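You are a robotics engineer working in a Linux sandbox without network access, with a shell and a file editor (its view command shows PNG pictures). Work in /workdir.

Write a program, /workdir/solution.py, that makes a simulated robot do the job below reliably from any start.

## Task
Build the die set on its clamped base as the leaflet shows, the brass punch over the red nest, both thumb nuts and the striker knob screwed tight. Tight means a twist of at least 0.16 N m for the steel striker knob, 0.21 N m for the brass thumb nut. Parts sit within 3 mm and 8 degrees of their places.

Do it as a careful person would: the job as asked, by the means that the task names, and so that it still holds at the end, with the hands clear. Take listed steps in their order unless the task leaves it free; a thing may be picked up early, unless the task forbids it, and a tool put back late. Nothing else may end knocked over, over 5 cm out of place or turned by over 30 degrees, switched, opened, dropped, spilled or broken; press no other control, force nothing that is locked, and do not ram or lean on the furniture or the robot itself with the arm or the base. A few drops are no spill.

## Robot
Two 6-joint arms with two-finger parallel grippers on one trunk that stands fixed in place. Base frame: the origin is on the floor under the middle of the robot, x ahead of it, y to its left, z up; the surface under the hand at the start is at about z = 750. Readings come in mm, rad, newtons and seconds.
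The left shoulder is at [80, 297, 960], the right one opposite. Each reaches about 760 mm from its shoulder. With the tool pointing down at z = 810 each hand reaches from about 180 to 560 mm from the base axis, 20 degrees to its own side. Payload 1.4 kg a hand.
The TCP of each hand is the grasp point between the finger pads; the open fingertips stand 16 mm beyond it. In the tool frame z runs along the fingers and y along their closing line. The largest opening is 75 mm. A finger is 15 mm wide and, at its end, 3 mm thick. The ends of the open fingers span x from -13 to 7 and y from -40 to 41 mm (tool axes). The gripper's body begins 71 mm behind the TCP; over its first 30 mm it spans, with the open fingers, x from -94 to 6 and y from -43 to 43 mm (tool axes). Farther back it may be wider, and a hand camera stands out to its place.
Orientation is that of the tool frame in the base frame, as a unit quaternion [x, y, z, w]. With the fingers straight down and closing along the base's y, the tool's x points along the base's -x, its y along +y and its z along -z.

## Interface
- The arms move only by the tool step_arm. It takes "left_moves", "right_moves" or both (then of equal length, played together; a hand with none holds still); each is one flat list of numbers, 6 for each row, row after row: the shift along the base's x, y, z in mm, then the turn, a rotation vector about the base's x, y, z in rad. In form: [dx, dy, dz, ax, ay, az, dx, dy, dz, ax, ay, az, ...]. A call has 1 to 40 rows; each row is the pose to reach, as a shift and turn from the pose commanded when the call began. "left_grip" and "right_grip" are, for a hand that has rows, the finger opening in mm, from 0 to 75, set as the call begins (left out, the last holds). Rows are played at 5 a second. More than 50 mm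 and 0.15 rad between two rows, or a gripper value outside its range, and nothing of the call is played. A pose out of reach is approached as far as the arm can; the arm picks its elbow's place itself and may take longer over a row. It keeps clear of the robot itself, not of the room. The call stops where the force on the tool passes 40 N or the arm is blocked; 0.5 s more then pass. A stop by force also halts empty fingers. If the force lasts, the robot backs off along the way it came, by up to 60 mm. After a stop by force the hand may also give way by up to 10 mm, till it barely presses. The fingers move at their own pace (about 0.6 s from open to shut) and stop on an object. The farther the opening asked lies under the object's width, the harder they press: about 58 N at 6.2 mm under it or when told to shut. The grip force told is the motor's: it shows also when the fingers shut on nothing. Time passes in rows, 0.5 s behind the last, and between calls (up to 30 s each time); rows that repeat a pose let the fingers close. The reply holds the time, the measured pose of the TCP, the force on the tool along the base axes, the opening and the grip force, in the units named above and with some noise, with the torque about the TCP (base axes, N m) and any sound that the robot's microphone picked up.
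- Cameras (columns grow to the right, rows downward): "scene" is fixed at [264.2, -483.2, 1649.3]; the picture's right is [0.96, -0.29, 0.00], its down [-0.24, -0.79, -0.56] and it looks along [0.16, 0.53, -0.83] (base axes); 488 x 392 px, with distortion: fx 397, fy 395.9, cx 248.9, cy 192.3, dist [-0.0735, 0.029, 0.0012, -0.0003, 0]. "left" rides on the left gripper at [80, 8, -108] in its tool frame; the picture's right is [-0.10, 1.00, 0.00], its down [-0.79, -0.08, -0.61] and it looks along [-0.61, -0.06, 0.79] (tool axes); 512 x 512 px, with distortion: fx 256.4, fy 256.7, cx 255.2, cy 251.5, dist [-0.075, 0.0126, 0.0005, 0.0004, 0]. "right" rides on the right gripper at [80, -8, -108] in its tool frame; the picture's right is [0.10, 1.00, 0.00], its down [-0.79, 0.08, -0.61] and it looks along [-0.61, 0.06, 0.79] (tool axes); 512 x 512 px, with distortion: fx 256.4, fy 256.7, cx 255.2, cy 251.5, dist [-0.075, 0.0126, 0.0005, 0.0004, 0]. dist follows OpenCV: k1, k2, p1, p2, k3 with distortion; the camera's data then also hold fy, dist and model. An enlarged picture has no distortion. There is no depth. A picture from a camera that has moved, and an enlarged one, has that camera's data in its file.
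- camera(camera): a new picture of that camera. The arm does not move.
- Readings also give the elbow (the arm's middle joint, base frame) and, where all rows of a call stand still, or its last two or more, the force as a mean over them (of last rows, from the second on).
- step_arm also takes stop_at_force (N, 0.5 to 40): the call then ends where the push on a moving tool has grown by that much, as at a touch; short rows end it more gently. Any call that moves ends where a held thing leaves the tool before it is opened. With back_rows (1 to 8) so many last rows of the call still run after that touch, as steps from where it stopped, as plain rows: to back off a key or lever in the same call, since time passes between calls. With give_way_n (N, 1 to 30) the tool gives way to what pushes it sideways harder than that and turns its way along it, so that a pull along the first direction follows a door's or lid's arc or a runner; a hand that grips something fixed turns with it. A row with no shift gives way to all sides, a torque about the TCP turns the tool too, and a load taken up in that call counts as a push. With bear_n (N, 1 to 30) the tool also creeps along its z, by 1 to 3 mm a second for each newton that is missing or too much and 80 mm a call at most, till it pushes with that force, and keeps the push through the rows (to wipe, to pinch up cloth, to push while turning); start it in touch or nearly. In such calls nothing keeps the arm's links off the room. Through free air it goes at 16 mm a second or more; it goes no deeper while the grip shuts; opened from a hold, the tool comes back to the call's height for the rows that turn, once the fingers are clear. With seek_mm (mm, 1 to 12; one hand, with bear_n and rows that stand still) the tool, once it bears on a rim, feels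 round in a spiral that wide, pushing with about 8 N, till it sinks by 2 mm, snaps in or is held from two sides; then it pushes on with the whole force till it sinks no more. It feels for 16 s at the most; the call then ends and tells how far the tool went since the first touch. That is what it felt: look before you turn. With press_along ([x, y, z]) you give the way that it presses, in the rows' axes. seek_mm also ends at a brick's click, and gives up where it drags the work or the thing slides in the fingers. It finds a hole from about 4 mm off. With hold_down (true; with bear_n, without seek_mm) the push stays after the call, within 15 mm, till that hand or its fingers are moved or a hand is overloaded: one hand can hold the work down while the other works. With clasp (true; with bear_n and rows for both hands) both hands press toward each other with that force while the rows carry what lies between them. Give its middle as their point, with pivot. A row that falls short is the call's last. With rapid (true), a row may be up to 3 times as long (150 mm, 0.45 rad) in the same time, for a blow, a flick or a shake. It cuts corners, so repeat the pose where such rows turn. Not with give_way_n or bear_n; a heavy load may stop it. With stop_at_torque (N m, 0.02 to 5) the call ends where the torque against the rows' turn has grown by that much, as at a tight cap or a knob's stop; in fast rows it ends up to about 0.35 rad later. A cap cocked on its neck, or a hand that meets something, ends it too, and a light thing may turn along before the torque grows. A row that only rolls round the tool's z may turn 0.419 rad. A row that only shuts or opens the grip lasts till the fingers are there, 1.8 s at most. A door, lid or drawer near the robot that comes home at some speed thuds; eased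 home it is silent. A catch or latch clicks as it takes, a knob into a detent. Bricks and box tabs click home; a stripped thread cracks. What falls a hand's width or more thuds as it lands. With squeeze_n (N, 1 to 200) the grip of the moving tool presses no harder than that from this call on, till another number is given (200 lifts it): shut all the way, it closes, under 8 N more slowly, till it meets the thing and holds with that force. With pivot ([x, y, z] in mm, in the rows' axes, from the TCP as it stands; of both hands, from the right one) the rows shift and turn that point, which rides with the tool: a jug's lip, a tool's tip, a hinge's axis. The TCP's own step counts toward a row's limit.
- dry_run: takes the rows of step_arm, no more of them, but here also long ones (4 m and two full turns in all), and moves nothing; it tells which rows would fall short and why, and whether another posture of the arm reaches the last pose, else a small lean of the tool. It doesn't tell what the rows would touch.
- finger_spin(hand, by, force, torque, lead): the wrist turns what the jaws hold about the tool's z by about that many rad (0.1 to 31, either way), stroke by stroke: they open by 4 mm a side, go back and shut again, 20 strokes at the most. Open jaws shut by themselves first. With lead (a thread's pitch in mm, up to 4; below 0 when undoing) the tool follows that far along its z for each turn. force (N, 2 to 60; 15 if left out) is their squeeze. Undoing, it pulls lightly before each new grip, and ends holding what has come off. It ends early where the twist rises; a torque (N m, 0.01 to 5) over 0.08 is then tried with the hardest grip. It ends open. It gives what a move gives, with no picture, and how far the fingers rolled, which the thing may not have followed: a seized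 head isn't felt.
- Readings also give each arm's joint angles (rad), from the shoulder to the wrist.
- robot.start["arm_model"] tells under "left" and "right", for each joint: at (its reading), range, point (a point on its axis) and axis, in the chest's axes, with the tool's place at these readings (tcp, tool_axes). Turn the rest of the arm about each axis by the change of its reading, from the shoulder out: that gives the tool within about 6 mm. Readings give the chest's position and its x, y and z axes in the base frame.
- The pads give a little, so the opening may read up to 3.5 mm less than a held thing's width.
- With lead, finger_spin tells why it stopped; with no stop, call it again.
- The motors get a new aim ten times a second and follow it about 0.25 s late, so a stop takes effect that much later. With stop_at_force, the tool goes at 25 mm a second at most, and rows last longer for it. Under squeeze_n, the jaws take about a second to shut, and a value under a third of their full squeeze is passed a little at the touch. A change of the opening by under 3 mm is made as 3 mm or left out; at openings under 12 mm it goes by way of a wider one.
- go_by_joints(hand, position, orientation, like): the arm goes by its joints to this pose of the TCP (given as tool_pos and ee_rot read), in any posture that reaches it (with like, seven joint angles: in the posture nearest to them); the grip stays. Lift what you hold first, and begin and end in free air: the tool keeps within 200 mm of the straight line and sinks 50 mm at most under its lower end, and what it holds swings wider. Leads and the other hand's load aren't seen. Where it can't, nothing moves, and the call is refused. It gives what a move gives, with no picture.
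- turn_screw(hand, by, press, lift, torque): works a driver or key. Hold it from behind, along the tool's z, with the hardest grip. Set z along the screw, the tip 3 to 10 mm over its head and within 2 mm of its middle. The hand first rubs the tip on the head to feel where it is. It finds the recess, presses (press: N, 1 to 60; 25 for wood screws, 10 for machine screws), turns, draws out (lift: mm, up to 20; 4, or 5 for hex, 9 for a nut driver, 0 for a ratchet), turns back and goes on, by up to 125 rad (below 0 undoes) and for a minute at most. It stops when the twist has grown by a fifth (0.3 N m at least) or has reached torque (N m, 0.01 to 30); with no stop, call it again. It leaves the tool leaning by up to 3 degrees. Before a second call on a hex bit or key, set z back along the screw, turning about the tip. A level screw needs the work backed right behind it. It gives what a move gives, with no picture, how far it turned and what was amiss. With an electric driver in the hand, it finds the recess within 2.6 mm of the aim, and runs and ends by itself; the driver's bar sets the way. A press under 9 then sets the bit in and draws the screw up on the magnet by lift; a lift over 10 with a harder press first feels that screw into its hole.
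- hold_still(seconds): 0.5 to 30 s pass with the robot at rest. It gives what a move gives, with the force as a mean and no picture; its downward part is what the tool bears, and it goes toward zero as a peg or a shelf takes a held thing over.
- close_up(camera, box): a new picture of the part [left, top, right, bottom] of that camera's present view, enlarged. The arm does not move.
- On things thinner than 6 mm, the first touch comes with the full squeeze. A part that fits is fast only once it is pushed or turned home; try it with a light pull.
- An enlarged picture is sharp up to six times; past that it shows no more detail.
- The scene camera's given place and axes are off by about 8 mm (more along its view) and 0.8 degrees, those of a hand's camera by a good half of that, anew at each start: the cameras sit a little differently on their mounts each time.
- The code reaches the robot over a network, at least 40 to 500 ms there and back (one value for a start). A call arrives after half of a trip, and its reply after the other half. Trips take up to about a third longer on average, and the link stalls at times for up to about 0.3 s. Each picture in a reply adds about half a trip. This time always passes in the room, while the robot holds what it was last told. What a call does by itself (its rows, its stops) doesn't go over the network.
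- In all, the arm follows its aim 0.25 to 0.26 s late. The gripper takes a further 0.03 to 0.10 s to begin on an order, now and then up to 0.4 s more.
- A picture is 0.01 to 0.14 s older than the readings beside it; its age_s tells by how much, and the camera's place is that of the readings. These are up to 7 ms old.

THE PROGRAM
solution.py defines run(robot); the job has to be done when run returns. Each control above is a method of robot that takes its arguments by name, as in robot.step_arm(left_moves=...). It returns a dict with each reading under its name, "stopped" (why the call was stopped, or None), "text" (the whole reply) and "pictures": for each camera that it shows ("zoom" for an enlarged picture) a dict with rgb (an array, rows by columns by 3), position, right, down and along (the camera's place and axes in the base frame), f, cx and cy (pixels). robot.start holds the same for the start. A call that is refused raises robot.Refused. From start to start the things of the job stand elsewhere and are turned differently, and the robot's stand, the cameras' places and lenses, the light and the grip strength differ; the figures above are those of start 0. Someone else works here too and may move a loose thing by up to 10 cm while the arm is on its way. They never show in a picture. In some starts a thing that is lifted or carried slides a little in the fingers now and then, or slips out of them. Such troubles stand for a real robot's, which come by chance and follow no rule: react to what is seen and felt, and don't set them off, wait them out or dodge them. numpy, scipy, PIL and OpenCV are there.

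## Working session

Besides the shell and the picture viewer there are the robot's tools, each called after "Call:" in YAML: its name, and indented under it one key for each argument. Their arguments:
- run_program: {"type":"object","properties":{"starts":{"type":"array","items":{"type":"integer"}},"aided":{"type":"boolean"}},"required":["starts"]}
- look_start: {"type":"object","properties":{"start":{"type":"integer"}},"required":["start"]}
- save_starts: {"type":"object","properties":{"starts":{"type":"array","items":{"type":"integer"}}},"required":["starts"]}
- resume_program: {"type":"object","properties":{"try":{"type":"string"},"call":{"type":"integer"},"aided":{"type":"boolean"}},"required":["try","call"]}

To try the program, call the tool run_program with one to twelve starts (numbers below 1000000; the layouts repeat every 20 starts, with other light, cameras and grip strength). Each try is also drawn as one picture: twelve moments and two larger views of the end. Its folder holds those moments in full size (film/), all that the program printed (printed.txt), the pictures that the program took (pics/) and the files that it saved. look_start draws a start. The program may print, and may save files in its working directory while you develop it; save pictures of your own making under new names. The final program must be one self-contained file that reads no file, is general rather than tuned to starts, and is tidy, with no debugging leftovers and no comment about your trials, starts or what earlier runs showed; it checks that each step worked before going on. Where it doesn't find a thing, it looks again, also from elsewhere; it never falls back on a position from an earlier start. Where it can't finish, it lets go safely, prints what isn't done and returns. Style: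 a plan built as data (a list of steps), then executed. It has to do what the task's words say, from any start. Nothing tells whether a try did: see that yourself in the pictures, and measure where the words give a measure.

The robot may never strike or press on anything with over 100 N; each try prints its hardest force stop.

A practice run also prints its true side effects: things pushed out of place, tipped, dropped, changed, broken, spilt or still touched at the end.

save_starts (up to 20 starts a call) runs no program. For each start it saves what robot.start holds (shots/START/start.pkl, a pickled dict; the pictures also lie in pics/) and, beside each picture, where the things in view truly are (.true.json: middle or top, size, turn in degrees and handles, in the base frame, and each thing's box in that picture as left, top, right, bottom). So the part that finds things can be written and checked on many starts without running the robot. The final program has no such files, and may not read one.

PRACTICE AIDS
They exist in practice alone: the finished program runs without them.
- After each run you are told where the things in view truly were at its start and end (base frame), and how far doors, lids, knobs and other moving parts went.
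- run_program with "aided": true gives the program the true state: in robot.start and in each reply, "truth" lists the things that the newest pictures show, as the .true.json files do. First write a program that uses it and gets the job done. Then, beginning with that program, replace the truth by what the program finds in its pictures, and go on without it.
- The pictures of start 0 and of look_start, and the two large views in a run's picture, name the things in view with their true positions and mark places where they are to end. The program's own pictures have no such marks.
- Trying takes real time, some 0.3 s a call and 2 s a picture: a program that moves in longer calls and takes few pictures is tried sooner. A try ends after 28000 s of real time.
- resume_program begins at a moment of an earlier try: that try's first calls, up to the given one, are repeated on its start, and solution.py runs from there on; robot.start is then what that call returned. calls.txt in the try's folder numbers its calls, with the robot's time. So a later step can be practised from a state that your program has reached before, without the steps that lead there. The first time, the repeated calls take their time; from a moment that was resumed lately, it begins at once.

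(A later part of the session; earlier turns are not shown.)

```bash
cd /workdir; ls -R runs/002_start2; cat runs/002_start2/printed.txt | head -30; cat runs/002_start2/calls.txt; python3 -c "
from PIL import Image
import glob
fs=sorted(glob.glob('runs/002_start2/pics/*zoom*.png'))
print(fs)
W=Image.new('RGB',(976*2,784*2))
for i,f in enumerate(fs[1:5]):
    W.paste(Image.open(f).resize((976,784),Image.LANCZOS),((i%2)*976,(i//2)*784))
W.save('tmp/a.png')
"
```

```text
runs/002_start2:
calls.txt
film
film.png
pics
printed.txt
solution.py

runs/002_start2/film:
00_0s.png
01_0s.png
02_0s.png
03_2s.png
04_2s.png
05_2s.png
06_2s.png
07_2s.png
08_2s.png
09_3s.png
10_3s.png
11_3s.png

runs/002_start2/pics:
000_left.json
000_left.png
000_right.json
000_right.png
000_scene.json
000_scene.png
002_scene.json
002_scene.png
003_zoom.json
003_zoom.png
004_zoom.json
004_zoom.png
005_zoom.json
005_zoom.png
006_zoom.json
006_zoom.png
007_zoom.json
007_zoom.png
008_zoom.json
008_zoom.png
009_zoom.json
009_zoom.png
t: 2.2
left_tool_pos: [213.4, 440.7, 1027.5]
left_ee_rot: [-0.009, 1.0, 0.006, 0.004]
left_ft_force: [-2.7, -2.9, -2.8]
left_moment: [0.07, 0.0, 0.04]
left_width: 75.0
left_grasp_force: 0.1
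left_joint angles: [-0.618, -0.108, 0.0, 1.738, 1.497, 1.576, -0.599]
left_elbow: [53.1, 295.2, 1221.9]
right_tool_pos: [252.4, -504.7, 1024.5]
right_ee_rot: [0.008, 1.0, -0.015, 0.009]
right_ft_force: [-3.6, 2.9, -2.4]
right_moment: [-0.06, -0.05, -0.08]
right_width: 75.0
right_grasp_force: 0.1
right_joint angles: [-0.709, 0.141, 0.0, 1.494, 1.475, 1.583, -0.693]
right_elbow: [103.0, -336.9, 1221.0]
left joints allow a turn about the tool's z of: [1.222, -2.793]
right joints allow a turn about the tool's z of: [2.967, -1.222]
chest position: [0.1, -0.0, 959.9]
chest axes: [[1.0, 0.0, 0.0], [0.0, 1.0, 0.0], [0.0, 0.0, 1.0]]
dict_keys(['stopped', 'text', 't', 'left_tool_pos', 'left_ee_rot', 'left_ft_force', 'left_moment', 'left_width', 'left_grasp_force', 'left_joint angles', 'left_elbow', 'right_tool_pos', 'right_ee_rot', 'right_ft_force', 'right_moment', 'right_width', 'right_grasp_force', 'right_joint angles', 'right_elbow', "left joints allow a turn about the tool's z of", "right joints allow a turn about the tool's z of", 'chest position', 'chest axes', 'truth', 'pictures'])
dict_keys([])
taken
2.27 times; it has an f, cx and cy of its own
{'position': array([ -79.8, -449.2, 1532.9]), 'right': array([ 0.7048, -0.7094,  0.    ]), 'down': array([-0.4643, -0.4613, -0.7561]), 'along': array([ 0.5364,  0.5328, -0.6545]), 'f': 1110.8, 'cx': -2.6, 'cy': 370.4, 'age_s': 0.129, 'rgb': (392, 488, 3)}
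4.79 times; it has an f, cx and cy of its own
{'position': array([ -79.8, -449.2, 1532.9]), 'right': array([ 0.7048, -0.7094,  0.    ]), 'down': array([-0.4643, -0.4613, -0.7561]), 'along': array([ 0.5364,  0.5328, -0.6545]), 'f': 2338.5, 'cx': -51.9, 'cy': 715.3, 'age_s': 0.109, 'rgb': (392, 488, 3)}
4.73 times; it has an f, cx and cy of its own
{'position': array([ -79.8, -449.2, 1532.9]), 'right': array([ 0.7048, -0.7094,  0.    ]), 'down': array([-0.4643, -0.4613, -0.7561]), 'along': array([ 0.5364,  0.5328, -0.6545]), 'f': 2307.9, 'cx': -480.1, 'cy': 663.8, 'age_s': 0.122, 'rgb': (392, 488, 3)}
1 2.2 s step_arm
2 2.2 s camera
3 2.3 s close_up
4 2.4 s close_up
5 2.5 s close_up
6 2.5 s close_up
7 2.6 s close_up
8 2.7 s close_up
9 2.8 s close_up
['runs/002_start2/pics/003_zoom.png', 'runs/002_start2/pics/004_zoom.png', 'runs/002_start2/pics/005_zoom.png', 'runs/002_start2/pics/006_zoom.png', 'runs/002_start2/pics/007_zoom.png', 'runs/002_start2/pics/008_zoom.png', 'runs/002_start2/pics/009_zoom.png']
```

View /workdir/tmp/a.png

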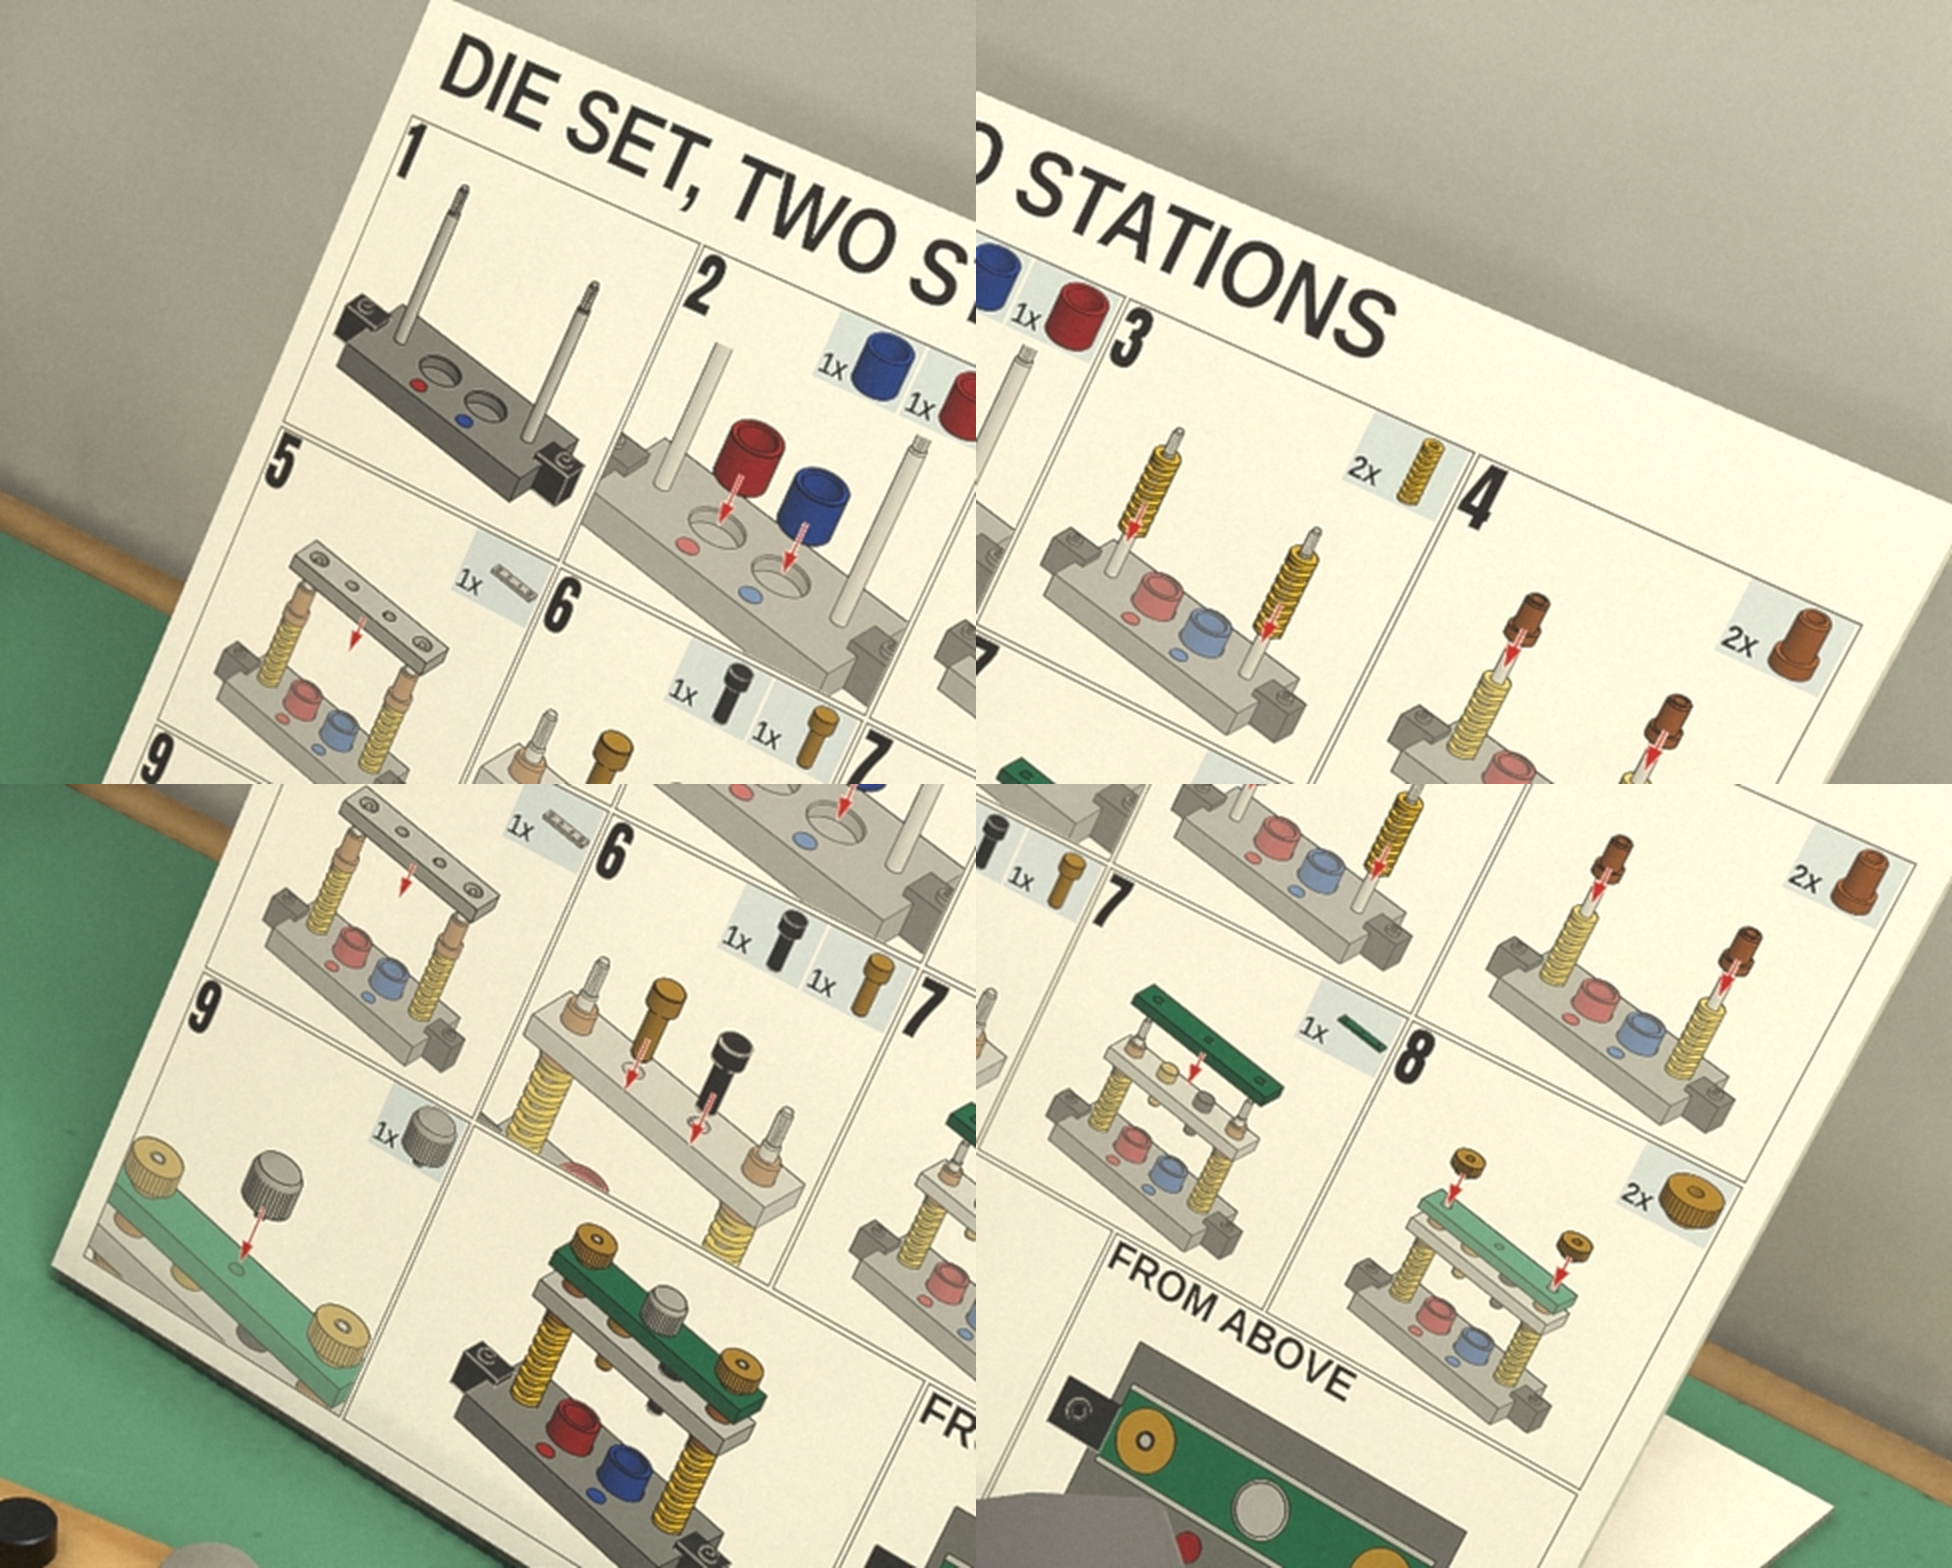

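View /workdir/runs/002_start2/film.png

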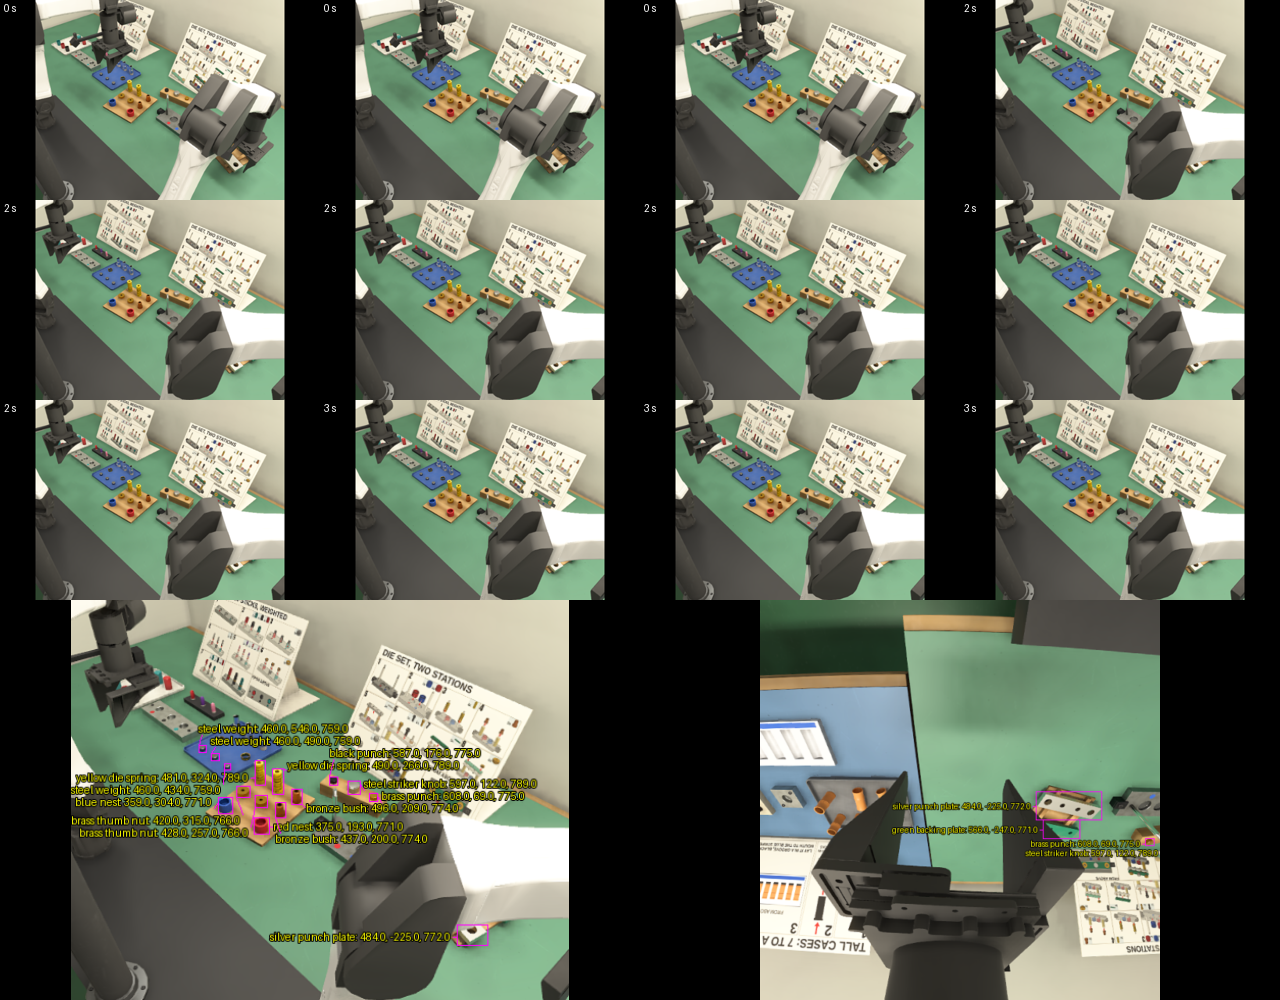

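```bash
cd /workdir; mkdir -p dev; cat > dev/kin.py <<'EOF'
import numpy as np, pickle
from scipy.spatial.transform import Rotation as Rot
class Kin:
    def __init__(s, m, chest):
        s.at=np.array(m['at']); s.rng=np.array(m['range']); s.pt=np.array(m['point'])+chest; s.ax=np.array(m['axis'])
        s.T0=np.eye(4); s.T0[:3,3]=np.array(m['tcp'])+chest; s.T0[:3,:3]=Rot.from_matrix(np.array(m['tool_axes']).T).as_matrix()
        s.idx=[i for i in range(7) if np.linalg.norm(s.ax[i])>0.5]
    def fk(s,q,jac=False):
        T=np.eye(4); ps=[];axs=[]
        for i in s.idx:
            a=s.ax[i]/np.linalg.norm(s.ax[i])
            ps.append(T[:3,:3]@s.pt[i]+T[:3,3]); axs.append(T[:3,:3]@a)
            R=Rot.from_rotvec(a*(q[i]-s.at[i])).as_matrix()
            E=np.eye(4);E[:3,:3]=R;E[:3,3]=s.pt[i]-R@s.pt[i]
            T=T@E
        T=T@s.T0
        if jac:
            J=np.array([np.r_[np.cross(a,T[:3,3]-p),a] for p,a in zip(ps,axs)]).T
            return T,J
        return T
    def ik(s,T,q0):
        q=np.array(q0,float)
        for it in range(60):
            F,J=s.fk(q,True)
            e=np.r_[T[:3,3]-F[:3,3],200*Rot.from_matrix(T[:3,:3]@F[:3,:3].T).as_rotvec()]
            if np.linalg.norm(e)<0.05: break
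            J=J.copy();J[3:]*=200
            dq=np.linalg.solve(J.T@J+30*np.eye(6),J.T@e)
            dq*=min(1,0.3/np.abs(dq).max())
            q[s.idx]+=dq
            q=np.clip(q,s.rng[:,0],s.rng[:,1]); q[3]=max(q[3],0.26)
        return q,np.linalg.norm(e)
def toolR(az,tilt=0):
    # az: direction (deg) the camera looks toward; tilt: fingers lean toward it
    return (Rot.from_euler('z',az,degrees=True)*Rot.from_euler('y',-tilt,degrees=True)).as_matrix()@np.diag([-1.,1,-1])
def pose(p,R):
    T=np.eye(4);T[:3,:3]=R;T[:3,3]=p;return T
EOF
cat > dev/t1.py <<'EOF'
from kin import *
import cv2
s=pickle.load(open('../shots/0/start.pkl','rb'))
K={h:Kin(s['arm_model'][h],np.array([0,0,960.])) for h in ['left','right']}
for i in [1,2,9,15]:
    s2=pickle.load(open(f'../shots/{i}/start.pkl','rb'))
    for h in K: print(K[h].fk(s2[h+'_joint angles'])[:3,3].round(1),s2[h+'_tool_pos'])
def ground(p,uv,z):
    Km=np.array([[p['f'],0,p['cx']],[0,p['fy'],p['cy']],[0,0,1]])
    x,y=cv2.undistortPoints(np.array([[uv]],float),Km,p['dist'])[0,0]
    d=p['right']*x+p['down']*y+p['along']
    return p['position']+d*(z-p['position'][2])/d[2]
for i,uv in [(0,(269,216)),(4,(228,200)),(5,(228,203)),(6,(227,212)),(7,(250,224)),(8,(272,222)),(9,(241,215)),(10,(243,216)),(11,(279,215)),(12,(298,250)),(13,(265,225)),(14,(232,212)),(16,(272,210)),(18,(257,215))]:
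    s2=pickle.load(open(f'../shots/{i}/start.pkl','rb'))
    print(i,ground(s2['pictures']['scene'],uv,770).round())
# reach table
for z in [775,830,880,920]:
  for az in [0,-30,-60,-90,-120,-150,30,60,80]:
    row=[]
    for tilt in [0,10,20,30,45]:
        best=0
        q=s['left_joint angles']
        for x in range(300,760,10):
            q,e=K['left'].ik(pose([x,0,z],toolR(az,tilt)),q)
            if e<0.5: best=x
        row.append(best)
    print(z,az,row)
EOF
cd dev; python3 t1.py; cd ..; python3 -c "
from PIL import Image
import glob
fs=sorted(glob.glob('runs/002_start2/pics/*zoom*.png'))
W=Image.new('RGB',(976*2,784))
for i,f in enumerate(fs[5:7]):
    W.paste(Image.open(f).resize((976,784),Image.LANCZOS),((i%2)*976,(i//2)*784))
W.save('tmp/a.png')
"
```

```text
[ 212.2  506.6 1025. ] [211.9, 506.8, 1025.3]
[ 399.9 -299.9  884.7] [400.0, -299.6, 884.2]
[ 314.2  242.6 1027. ] [314.1, 242.7, 1026.8]
[ 399.7 -302.6  885. ] [400.1, -302.0, 884.6]
[ 316.1  238.  1026.5] [316.3, 237.7, 1026.9]
[ 261.3  -82.4 1026.8] [261.7, -82.3, 1026.6]
[ 303.2  145.2 1027. ] [303.2, 144.7, 1026.8]
[ 266.9 -449.9 1024.7] [267.0, -449.7, 1024.8]
0 [466.  -6. 770.]
4 [470.  29. 770.]
5 [472.  28. 770.]
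6 [501.  -2. 770.]
7 [468.  23. 770.]
8 [474.  14. 770.]
9 [473. -19. 770.]
10 [473.  22. 770.]
11 [490. -13. 770.]
12 [491.  19. 770.]
13 [486.  -8. 770.]
14 [496.  45. 770.]
16 [492.  15. 770.]
18 [461.  10. 770.]
775 0 [450, 490, 540, 580, 640]
775 -30 [440, 490, 540, 590, 660]
775 -60 [450, 490, 540, 580, 630]
775 -90 [460, 490, 520, 550, 570]
775 -120 [490, 500, 500, 500, 490]
775 -150 [520, 500, 470, 410, 0]
775 30 [470, 490, 520, 540, 570]
775 60 [500, 500, 490, 480, 440]
775 80 [510, 500, 0, 0, 0]
830 0 [440, 480, 530, 570, 640]
830 -30 [430, 480, 530, 580, 650]
830 -60 [430, 480, 530, 570, 630]
830 -90 [450, 480, 510, 540, 570]
830 -120 [480, 480, 490, 490, 480]
830 -150 [510, 480, 450, 410, 0]
830 30 [460, 480, 510, 530, 570]
830 60 [490, 480, 480, 460, 0]
830 80 [500, 480, 0, 0, 0]
880 0 [420, 470, 510, 560, 620]
880 -30 [410, 460, 520, 570, 640]
880 -60 [410, 460, 510, 560, 620]
880 -90 [430, 470, 490, 520, 560]
880 -120 [460, 460, 470, 470, 470]
880 -150 [490, 460, 420, 390, 0]
880 30 [440, 470, 490, 510, 550]
880 60 [470, 460, 450, 420, 0]
880 80 [490, 450, 0, 0, 0]
920 0 [390, 440, 490, 540, 610]
920 -30 [380, 450, 500, 550, 630]
920 -60 [380, 450, 490, 540, 610]
920 -90 [400, 440, 480, 510, 540]
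920 -120 [420, 440, 440, 450, 450]
920 -150 [460, 420, 390, 350, 0]
920 30 [410, 440, 470, 490, 530]
920 60 [440, 430, 400, 340, 0]
920 80 [460, 0, 0, 0, 0]
```

View /workdir/tmp/a.png

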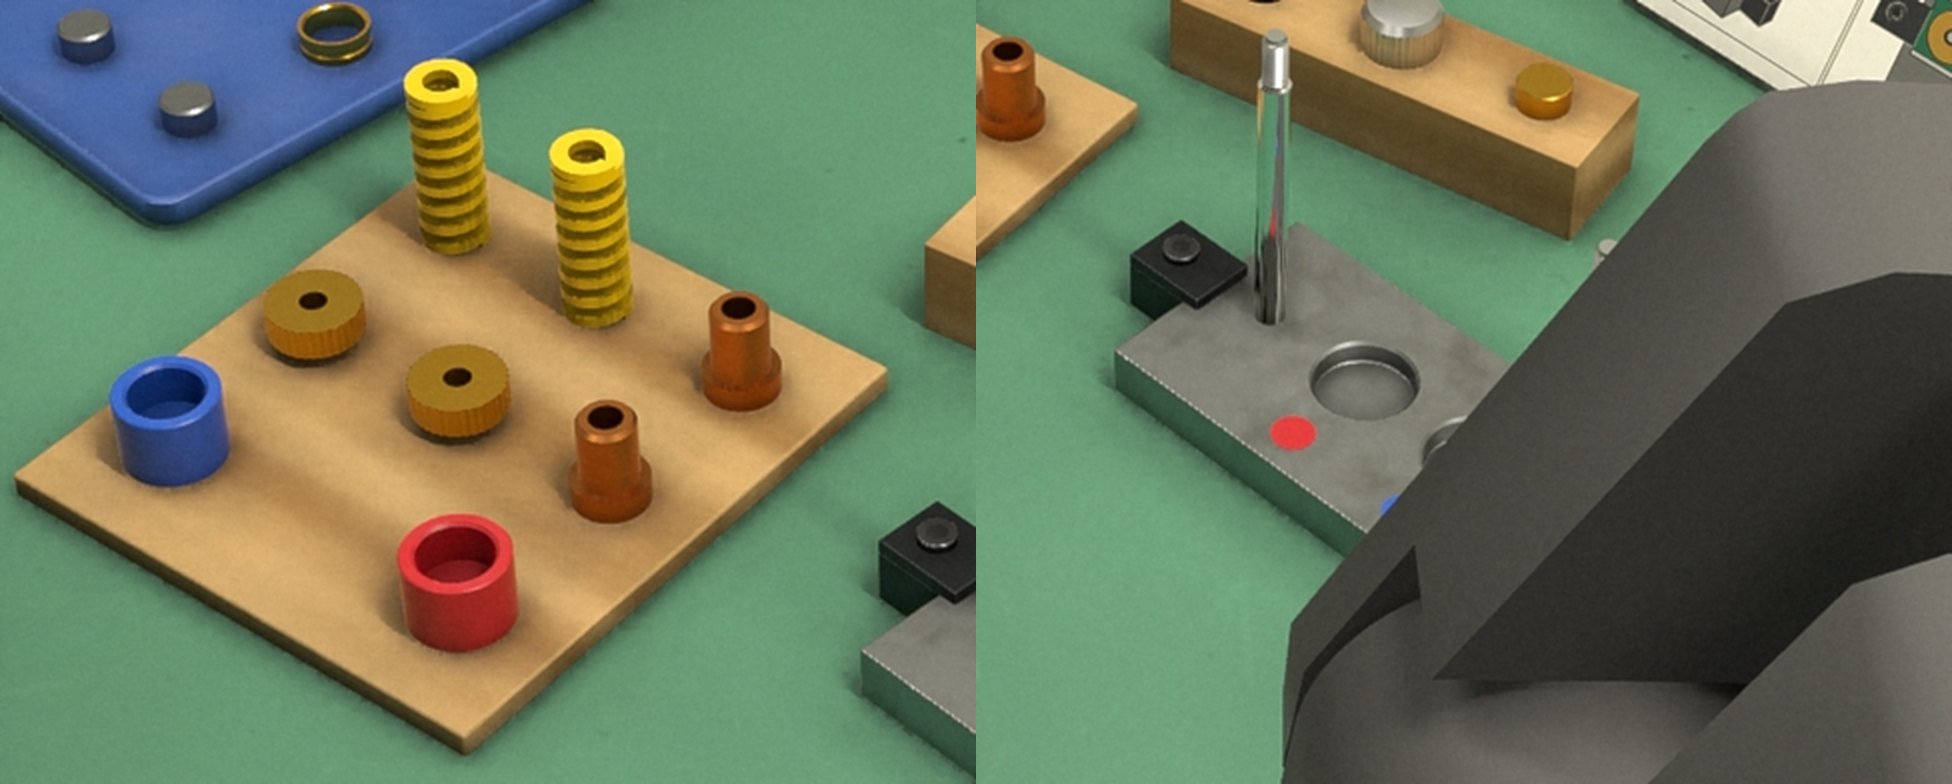

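```bash
cd /workdir; cat > solution.py <<'EOF'
import numpy as np, pickle, os, time, sys
from scipy.spatial.transform import Rotation as Rot
def toolR(az,tilt=0):
    return (Rot.from_euler('z',az,degrees=True)*Rot.from_euler('y',-tilt,degrees=True)).as_matrix()@np.diag([-1.,1,-1])
LOG=[]
def strip(r): return {k:v for k,v in r.items() if k!='pictures'}
class Hand:
    def __init__(s,robot,name):
        s.r=robot;s.n=name; st=robot.start
        s.p=np.array(st[name+'_tool_pos']); s.R=Rot.from_quat(st[name+'_ee_rot']).as_matrix()
    def go(s,p,R,step=30,hold=0,**kw):
        d=np.array(p)-s.p; w=Rot.from_matrix(R@s.R.T).as_rotvec()
        n=int(max(1,np.ceil(np.linalg.norm(d)/step),np.ceil(np.linalg.norm(w)/0.12)))
        rows=[np.r_[d,w]*min(k,n)/n for k in range(1,n+1+hold)]
        t=time.time()
        r=s.r.step_arm(**{s.n+'_moves':[float(x) for x in np.concatenate(rows)]},**kw)
        s.p=np.array(p,float);s.R=R
        m=np.array(r[s.n+'_tool_pos']); Rm=Rot.from_quat(r[s.n+'_ee_rot']).as_matrix()
        print(s.n,'t',r['t'],'cmd',s.p.round(1),'err',(m-s.p).round(1),np.degrees(Rot.from_matrix(Rm@R.T).as_rotvec()).round(2),'F',r[s.n+'_ft_force'],r['stopped'],'real %.2f'%(time.time()-t))
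        LOG.append((s.n,s.p.copy(),R.copy(),strip(r)))
        return r
def run(robot):
    print(os.getcwd(), os.path.exists('/workdir/dev/kin.py'))
    L=Hand(robot,'left');R=Hand(robot,'right')
    R.go([300,-400,1000],toolR(0,0))
    def pics(h,zooms=True):
        t=time.time()
        r=robot.camera(camera=h); LOG.append(('pic',h,strip(r)))
        print('pic real',time.time()-t, list(r.keys()))
    L.go([400,90,960],toolR(-30,10)); pics('left')
    L.go([420,120,930],toolR(-30,10)); pics('left')
    L.go([400,60,930],toolR(0,15)); pics('left')
    L.go([420,60,930],toolR(-60,15)); pics('left')
    L.go([380,240,900],toolR(0,0)); pics('left')
    P=np.array([470,70,930.]);Q=toolR(-30,25)
    L.go(P,Q); pics('left')
    t=time.time()
    for box in [[170,170,340,340],[128,0,384,256]]:
        robot.close_up(camera='left',box=box)
    print('zoom real',time.time()-t)
    robot.camera(camera='scene')
    for ax in range(3):
        for k in [1,2,3,4,5,6,8,10,8,6,4,2,0,-2,-4,-6,-8,-10,0]:
            d=np.zeros(3);d[ax]=k
            L.go(P+d,Q)
    L.go(P,Q,hold=10)
    r=robot.hold_still(seconds=5); print(r['text'])
    L.go([300,400,1000],toolR(0,0))
    R.go([420,-240,900],toolR(0,0)); pics('right')
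    R.go([470,-240,860],toolR(80,20)); pics('right')
    R.go([470,-60,950],toolR(80,25)); pics('right')
    R.go([470,-60,950],toolR(30,25)); pics('right')
    pickle.dump(LOG,open('log.pkl','wb'))
EOF
```

```text
(no output)
```

Call:
run_program:
  starts: [0]
  aided: true

```text
start 0: the program ran to its end; ended at 83 s after 84 calls; force stops 0; side effects: none; picture: runs/003_start0/film.png
truly, at the start (base frame, mm): silver punch plate middle [475.0, -261.0, 772.0], turned -61.0 degrees; green backing plate middle [550.0, -220.0, 771.0], turned -61.0 degrees; red nest middle [406.0, 131.0, 771.0], turned -64.0 degrees; yellow die spring middle [469.0, 287.0, 789.0], turned -64.0 degrees; bronze bush middle [517.0, 181.0, 774.0], turned -64.0 degrees; brass punch middle [619.0, -8.0, 775.0], turned -85.0 degrees; blue nest middle [358.0, 232.0, 771.0], turned -64.0 degrees; yellow die spring middle [494.0, 235.0, 789.0], turned -64.0 degrees; bronze bush middle [463.0, 156.0, 774.0], turned -64.0 degrees; black punch middle [610.0, 101.0, 775.0], turned -85.0 degrees; steel striker knob middle [614.0, 47.0, 789.0], turned -85.0 degrees; brass thumb nut middle [413.0, 260.0, 766.0], turned -64.0 degrees; brass thumb nut middle [438.0, 208.0, 766.0], turned -64.0 degrees; plate rest middle [515.0, -239.0, 758.0], turned -61.0 degrees; wooden peg board middle [436.0, 207.0, 763.0], turned -64.0 degrees; steel weight middle [460.0, 434.0, 759.0], turned -90.0 degrees
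truly, at the end (base frame, mm): silver punch plate middle [475.0, -261.0, 772.0], turned -61.0 degrees; green backing plate middle [550.0, -220.0, 771.0], turned -61.0 degrees; red nest middle [406.0, 131.0, 771.0], turned -64.0 degrees; yellow die spring middle [469.0, 287.0, 789.0], turned -64.0 degrees; bronze bush middle [517.0, 181.0, 774.0], turned -64.0 degrees; brass punch middle [619.0, -8.0, 775.0], turned -85.0 degrees; blue nest middle [358.0, 232.0, 771.0], turned -64.0 degrees; yellow die spring middle [494.0, 235.0, 789.0], turned -64.0 degrees; bronze bush middle [463.0, 156.0, 774.0], turned -64.0 degrees; black punch middle [610.0, 101.0, 775.0], turned -85.0 degrees; steel striker knob middle [614.0, 47.0, 789.0], turned -85.0 degrees; brass thumb nut middle [413.0, 260.0, 766.0], turned -64.0 degrees; brass thumb nut middle [438.0, 208.0, 766.0], turned -64.0 degrees; punch block middle [614.0, 47.0, 767.0], turned -85.0 degrees; plate rest middle [515.0, -239.0, 758.0], turned -61.0 degrees; steel weight middle [460.0, 434.0, 759.0], turned -90.0 degrees
one real 0.56
left t 56.6 cmd [470.  70. 930.] err [-3.2  0.  -1.2] [0.04 0.74 0.18] F [4.1, -2.7, 0.8] None real 0.37
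left t 57.4 cmd [470.  70. 928.] err [-2.8  0.6 -1. ] [0.01 0.61 0.15] F [4.5, -3.0, 0.7] None real 0.31
left t 58.2 cmd [470.  70. 926.] err [-2.7  1.2 -0.8] [0.04 0.74 0.18] F [1.5, -1.1, 1.0] None real 0.34
left t 59.0 cmd [470.  70. 924.] err [-2.2  0.8  1.2] [-0.13  0.53  0.14] F [0.6, -0.8, 0.3] None real 0.32
left t 59.8 cmd [470.  70. 922.] err [-2.1  0.8  1. ] [-0.13  0.53  0.14] F [1.1, -1.5, 1.7] None real 0.32
left t 60.6 cmd [470.  70. 920.] err [-2.2  0.2  1.5] [-0.16  0.42  0.14] F [1.1, -0.6, 1.3] None real 0.32
left t 61.4 cmd [470.  70. 930.] err [ 1.9 -1.4 -1. ] [-0.51 -0.35  0.21] F [-2.4, 1.2, -2.9] None real 0.57
left t 64.2 cmd [470.  70. 930.] err [ 1.1 -1.  -0.1] [-0.45 -0.22  0.13] F [-2.3, 1.3, -2.0] None real 0.95
t: 69.8
left_tool_pos: [471.4, 68.9, 930.3]
left_ee_rot: [0.251, 0.943, -0.059, 0.213]
left_ft_force: [-0.7, 0.7, -1.3]
left_mean force: [-1.8, 0.71, -1.65]
left_moment: [-0.07, -0.04, 0.03]
left_width: 75.0
left_grasp_force: 0.1
left_joint angles: [0.51, 0.545, 0.0, 1.344, 0.808, 1.56, -0.009]
left_elbow: [196.7, 224.1, 1186.2]
right_tool_pos: [301.7, -401.1, 998.6]
right_ee_rot: [0.003, 1.0, -0.004, 0.002]
right_ft_force: [0.2, 0.0, -0.7]
right_mean force: [0.31, -0.16, -0.1]
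right_moment: [-0.02, -0.02, -0.08]
right_width: 75.0
right_grasp_force: 0.0
right_joint angles: [-0.339, 0.115, 0.0, 1.63, 1.391, 1.576, -0.333]
right_elbow: [106.9, -317.0, 1221.8]
chest position: [0.2, 0.1, 959.9]
chest axes: [[1.0, 0.0, 0.0], [0.0, 1.0, 0.0], [0.0, 0.0, 1.0]]
left t 73.1 cmd [ 300.  400. 1000.] err [ 3.  -0.9 -1. ] [-0.46 -1.15  0.92] F [-4.8, -2.0, -3.2] None real 1.48
right t 75.3 cmd [ 420. -240.  900.] err [-3.   0.5  0.8] [0.11 0.   0.8 ] F [-5.6, -0.7, -0.6] None real 0.88
pic real 0.7694997787475586 ['stopped', 'text', 'taken', 'truth', 'pictures']
right t 78.5 cmd [ 470. -240.  860.] err [-0.4 -1.5  1. ] [-0.75  0.24 -1.76] F [-7.0, 0.7, -0.2] None real 1.18
pic real 0.6406099796295166 ['stopped', 'text', 'taken', 'truth', 'pictures']
right t 80.7 cmd [470. -60. 950.] err [5.5 0.3 2.9] [ 0.25 -1.79  0.72] F [-6.0, -3.0, -1.3] None real 0.84
pic real 0.7230865955352783 ['stopped', 'text', 'taken', 'truth', 'pictures']
right t 83.0 cmd [470. -60. 950.] err [-1.4 -0.3 -2.4] [-0.3   0.69  1.59] F [6.1, 3.6, 1.3] None real 0.89
pic real 0.6703274250030518 ['stopped', 'text', 'taken', 'truth', 'pictures']
```

```bash
cd /workdir; ls runs/003_start0 runs/003_start0/pics; cut -c1-150 runs/003_start0/printed.txt | head -75; python3 -c "
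from PIL import Image
import glob
fs=[f for f in sorted(glob.glob('runs/003_start0/pics/*.png')) if '000_' not in f]
W=Image.new('RGB',(512*4,512*4))
for i,f in enumerate(fs):
    W.paste(Image.open(f),((i%4)*512,(i//4)*512))
W.save('tmp/a.png')
"
```

```text
runs/003_start0:
calls.txt
film
film.png
log.pkl
pics
printed.txt
solution.py

runs/003_start0/pics:
000_left.json
000_left.png
000_right.json
000_right.png
000_scene.json
000_scene.png
003_left.json
003_left.png
006_left.json
006_left.png
008_left.json
008_left.png
010_left.json
010_left.png
013_left.json
013_left.png
015_left.json
015_left.png
016_zoom.json
016_zoom.png
017_zoom.json
017_zoom.png
018_scene.json
018_scene.png
090_right.json
090_right.png
092_right.json
092_right.png
095_right.json
095_right.png
097_right.json
097_right.png
/workdir/runs/003_start0 True
right t 2.1 cmd [ 300. -400. 1000.] err [ 2.2 -1.8 -3.2] [-0.46 -0.11 -0.46] F [0.9, 0.0, -1.8] None real 0.82
left t 4.1 cmd [400.  90. 960.] err [-4.3  0.5  1.7] [-0.4   0.75  0.89] F [-5.9, 3.6, -2.9] None real 0.76
pic real 1.0679728984832764 ['stopped', 'text', 'taken', 'truth', 'pictures']
left t 5.3 cmd [420. 120. 930.] err [-3.4  1.6  2.4] [0.48 0.51 0.97] F [0.2, 0.6, 2.4] None real 0.49
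pic real 0.6488525867462158 ['stopped', 'text', 'taken', 'truth', 'pictures']
left t 7.1 cmd [400.  60. 930.] err [-3.7  1.5 -0.8] [-0.1   1.11 -1.86] F [0.9, 0.1, -1.9] None real 0.62
pic real 0.5619137287139893 ['stopped', 'text', 'taken', 'truth', 'pictures']
left t 9.7 cmd [420.  60. 930.] err [ 2.4 -0.1  0.8] [-0.09 -0.75  1.72] F [-5.8, 3.9, -1.7] None real 0.91
pic real 0.703315258026123 ['stopped', 'text', 'taken', 'truth', 'pictures']
left t 12.2 cmd [380. 240. 900.] err [ 1.7 -2.7 -0.7] [-0.46 -0.34 -1.15] F [6.1, -0.5, -0.1] None real 0.91
pic real 0.7142856121063232 ['stopped', 'text', 'taken', 'truth', 'pictures']
left t 14.4 cmd [470.  70. 930.] err [-4.  1.  0.] [-0.31  1.09  0.55] F [-5.3, 3.1, -0.9] None real 0.84
pic real 0.7521777153015137 ['stopped', 'text', 'taken', 'truth', 'pictures']
zoom real 1.0516245365142822
left t 15.9 cmd [471.  70. 930.] err [-3.   0.9  0.5] [-0.35  0.59  0.09] F [-6.3, 3.4, -1.9] None real 0.35
left t 16.7 cmd [472.  70. 930.] err [-3.   0.7  1. ] [-0.38  0.48  0.1 ] F [-7.6, 3.5, -1.5] None real 0.31
left t 17.5 cmd [473.  70. 930.] err [-2.7 -0.2  0.4] [-0.3   0.34  0.13] F [-7.4, 4.4, -2.1] None real 0.34
left t 18.3 cmd [474.  70. 930.] err [-2.6 -0.4  0.5] [-0.3   0.34  0.13] F [-7.0, 3.5, -1.5] None real 0.32
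left t 19.1 cmd [475.  70. 930.] err [-1.9  0.4  0.9] [-0.46  0.27  0.22] F [-7.4, 3.4, -1.6] None real 0.32
left t 19.9 cmd [476.  70. 930.] err [-1.3 -0.1  0.8] [-0.47  0.13  0.09] F [-6.9, 2.5, -1.1] None real 0.31
left t 20.8 cmd [478.  70. 930.] err [-0.8  0.3  0.5] [-0.44 -0.11  0.23] F [-6.7, 3.5, -1.8] None real 0.35
left t 21.6 cmd [480.  70. 930.] err [ 0.8 -0.8  1.1] [-0.61 -0.29  0.22] F [-7.4, 3.1, -1.3] None real 0.50
left t 22.4 cmd [478.  70. 930.] err [ 2.4 -1.3  1.4] [-0.59 -0.32  0.08] F [0.9, -1.2, 0.9] None real 0.36
left t 23.2 cmd [476.  70. 930.] err [ 0.6 -0.7 -1.6] [-0.31  0.21 -0.01] F [8.0, -4.5, 0.4] None real 0.33
left t 24.0 cmd [474.  70. 930.] err [ 0.7 -0.3 -1.5] [-0.26  0.31 -0.12] F [7.3, -2.0, 2.0] None real 0.32
left t 24.9 cmd [472.  70. 930.] err [-1.1  0.4 -3.1] [ 0.02  0.72 -0.31] F [6.2, -2.3, 0.7] None real 0.34
left t 25.7 cmd [470.  70. 930.] err [-1.6  0.2 -2.6] [ 0.05  0.83 -0.31] F [8.5, -4.0, 0.5] None real 0.32
left t 26.5 cmd [468.  70. 930.] err [-0.5  0.7 -2.6] [ 0.02  0.7  -0.34] F [7.0, -3.0, 1.0] None real 0.31
left t 27.3 cmd [466.  70. 930.] err [-0.9  0.7 -2.9] [-0.04  0.71 -0.58] F [7.7, -3.1, 0.9] None real 0.52
left t 28.1 cmd [464.  70. 930.] err [-1.   0.7 -2.5] [ 0.09  0.79 -0.56] F [7.1, -3.4, 0.2] None real 0.32
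left t 28.9 cmd [462.  70. 930.] err [-1.6  0.4 -2.1] [ 0.09  0.79 -0.56] F [7.4, -3.6, 2.0] None real 0.33
left t 29.7 cmd [460.  70. 930.] err [-2.6  0.2 -2.7] [ 0.01  0.81 -0.69] F [5.9, -4.2, 1.6] None real 0.33
left t 30.5 cmd [470.  70. 930.] err [ 0.2 -2.2  1.6] [-0.7  -0.41 -0.04] F [-5.3, 3.6, -2.2] None real 0.34
left t 31.3 cmd [470.  71. 930.] err [ 1.1 -1.7  1.8] [-0.7  -0.41 -0.04] F [-5.0, 1.6, -0.9] None real 0.30
left t 32.1 cmd [470.  72. 930.] err [ 1.2 -2.7  1.8] [-0.73 -0.4   0.06] F [-5.1, 2.2, -1.3] None real 0.31
left t 32.9 cmd [470.  73. 930.] err [ 1.6 -2.5  1.7] [-0.73 -0.4   0.06] F [-0.2, -0.9, 1.2] None real 0.51
left t 33.8 cmd [470.  74. 930.] err [ 2.  -3.   1.7] [-0.64 -0.43  0.2 ] F [0.3, -0.3, 0.1] None real 0.32
left t 34.6 cmd [470.  75. 930.] err [ 0.6 -1.9 -0.2] [-0.44 -0.11  0.23] F [5.2, -3.7, 1.4] None real 0.32
left t 35.4 cmd [470.  76. 930.] err [ 0.7 -2.1 -0.5] [-0.41  0.    0.22] F [4.3, -2.5, 2.3] None real 0.31
left t 36.2 cmd [470.  78. 930.] err [ 0.2 -1.9 -1.3] [-0.27  0.1   0.27] F [6.6, -3.8, 0.7] None real 0.32
left t 37.0 cmd [470.  80. 930.] err [-0.3 -1.7 -2.1] [-0.1   0.29  0.28] F [6.8, -4.0, 1.3] None real 0.32
left t 37.9 cmd [470.  78. 930.] err [-0.4 -0.6 -1.9] [-0.09  0.17  0.07] F [-2.4, 0.3, -2.1] None real 0.31
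left t 38.7 cmd [470.  76. 930.] err [-0.7  0.6 -1.8] [-0.09  0.15  0.04] F [-3.9, 2.6, -1.9] None real 0.56
left t 39.5 cmd [470.  74. 930.] err [-0.8  0.6 -1. ] [-0.23 -0.05 -0.08] F [-4.9, 4.2, -3.1] None real 0.34
left t 40.3 cmd [470.  72. 930.] err [ 1.  -1.2  1.5] [-0.5  -0.37 -0.38] F [-5.9, 4.2, -2.9] None real 0.35
left t 41.1 cmd [470.  70. 930.] err [ 0.7 -1.7  0.9] [-0.45 -0.39 -0.6 ] F [-5.6, 4.6, -2.0] None real 0.33
left t 41.9 cmd [470.  68. 930.] err [ 0.7 -0.6  1.5] [-0.61 -0.46 -0.5 ] F [-6.5, 5.6, -3.0] None real 0.36
left t 42.7 cmd [470.  66. 930.] err [ 1.7 -1.5  1.7] [-0.73 -0.45 -0.56] F [-6.2, 4.2, -2.2] None real 0.36
left t 43.5 cmd [470.  64. 930.] err [ 1.8 -0.8  1.2] [-0.61 -0.46 -0.5 ] F [-7.5, 5.1, -2.9] None real 0.33
left t 44.3 cmd [470.  62. 930.] err [ 1.8 -1.7  1.5] [-0.71 -0.46 -0.67] F [-6.4, 4.4, -1.7] None real 0.51
left t 45.1 cmd [470.  60. 930.] err [ 1.1 -0.5  1.1] [-0.71 -0.46 -0.67] F [-5.1, 4.7, -2.7] None real 0.31
left t 46.0 cmd [470.  70. 930.] err [-0.5 -1.5 -2.4] [-0.24  0.21  0.26] F [7.0, -4.2, 1.1] None real 0.34
left t 46.8 cmd [470.  70. 931.] err [-0.5 -1.4 -3.1] [-0.24  0.21  0.26] F [4.2, -2.6, -0.4] None real 0.33
left t 47.6 cmd [470.  70. 932.] err [-0.3 -1.6 -3.1] [-0.36  0.1   0.11] F [0.6, -0.6, -2.6] None real 0.32
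left t 48.5 cmd [470.  70. 933.] err [ 0.  -1.6 -3.1] [-0.36  0.1   0.11] F [0.6, -1.6, -3.1] None real 0.34
left t 49.3 cmd [470.  70. 934.] err [ 0.2 -1.3 -3.1] [-0.36  0.1   0.11] F [-0.5, -0.5, -3.4] None real 0.32
left t 50.1 cmd [470.  70. 935.] err [ 0.8 -2.  -1.8] [-0.42 -0.11  0.12] F [-1.0, -0.3, -3.4] None real 0.54
left t 51.0 cmd [470.  70. 936.] err [ 0.9 -1.5 -2.2] [-0.42 -0.11  0.12] F [-0.7, -0.2, -3.2] None real 0.37
left t 51.8 cmd [470.  70. 938.] err [ 0.2 -1.5 -2.7] [-0.39 -0.    0.12] F [0.1, 0.2, -2.8] None real 0.34
left t 52.6 cmd [470.  70. 940.] err [ 0.4 -1.6 -2.7] [-0.39 -0.    0.12] F [-0.8, 0.0, -3.7] None real 0.30
left t 53.4 cmd [470.  70. 938.] err [ 0.3 -1.1 -0.9] [-0.36  0.1   0.11] F [5.4, -2.5, 0.6] None real 0.31
left t 54.2 cmd [470.  70. 936.] err [-0.1 -1.3  0.5] [-0.36  0.1   0.11] F [3.3, -1.8, 1.9] None real 0.30
left t 55.0 cmd [470.  70. 934.] err [-1.7  0.  -0.4] [-0.13  0.53  0.14] F [4.5, -2.4, 2.0] None real 0.31
left t 55.8 cmd [470.  70. 932.] err [-2.5  0.3 -0.5] [0.04 0.74 0.18] F [4.4, -3.2, 1.1] None real 0.56
left t 56.6 cmd [470.  70. 930.] err [-3.2  0.  -1.2] [0.04 0.74 0.18] F [4.1, -2.7, 0.8] None real 0.37
left t 57.4 cmd [470.  70. 928.] err [-2.8  0.6 -1. ] [0.01 0.61 0.15] F [4.5, -3.0, 0.7] None real 0.31
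left t 58.2 cmd [470.  70. 926.] err [-2.7  1.2 -0.8] [0.04 0.74 0.18] F [1.5, -1.1, 1.0] None real 0.34
left t 59.0 cmd [470.  70. 924.] err [-2.2  0.8  1.2] [-0.13  0.53  0.14] F [0.6, -0.8, 0.3] None real 0.32
left t 59.8 cmd [470.  70. 922.] err [-2.1  0.8  1. ] [-0.13  0.53  0.14] F [1.1, -1.5, 1.7] None real 0.32
left t 60.6 cmd [470.  70. 920.] err [-2.2  0.2  1.5] [-0.16  0.42  0.14] F [1.1, -0.6, 1.3] None real 0.32
left t 61.4 cmd [470.  70. 930.] err [ 1.9 -1.4 -1. ] [-0.51 -0.35  0.21] F [-2.4, 1.2, -2.9] None real 0.57
left t 64.2 cmd [470.  70. 930.] err [ 1.1 -1.  -0.1] [-0.45 -0.22  0.13] F [-2.3, 1.3, -2.0] None real 0.95
t: 69.8
left_tool_pos: [471.4, 68.9, 930.3]
```

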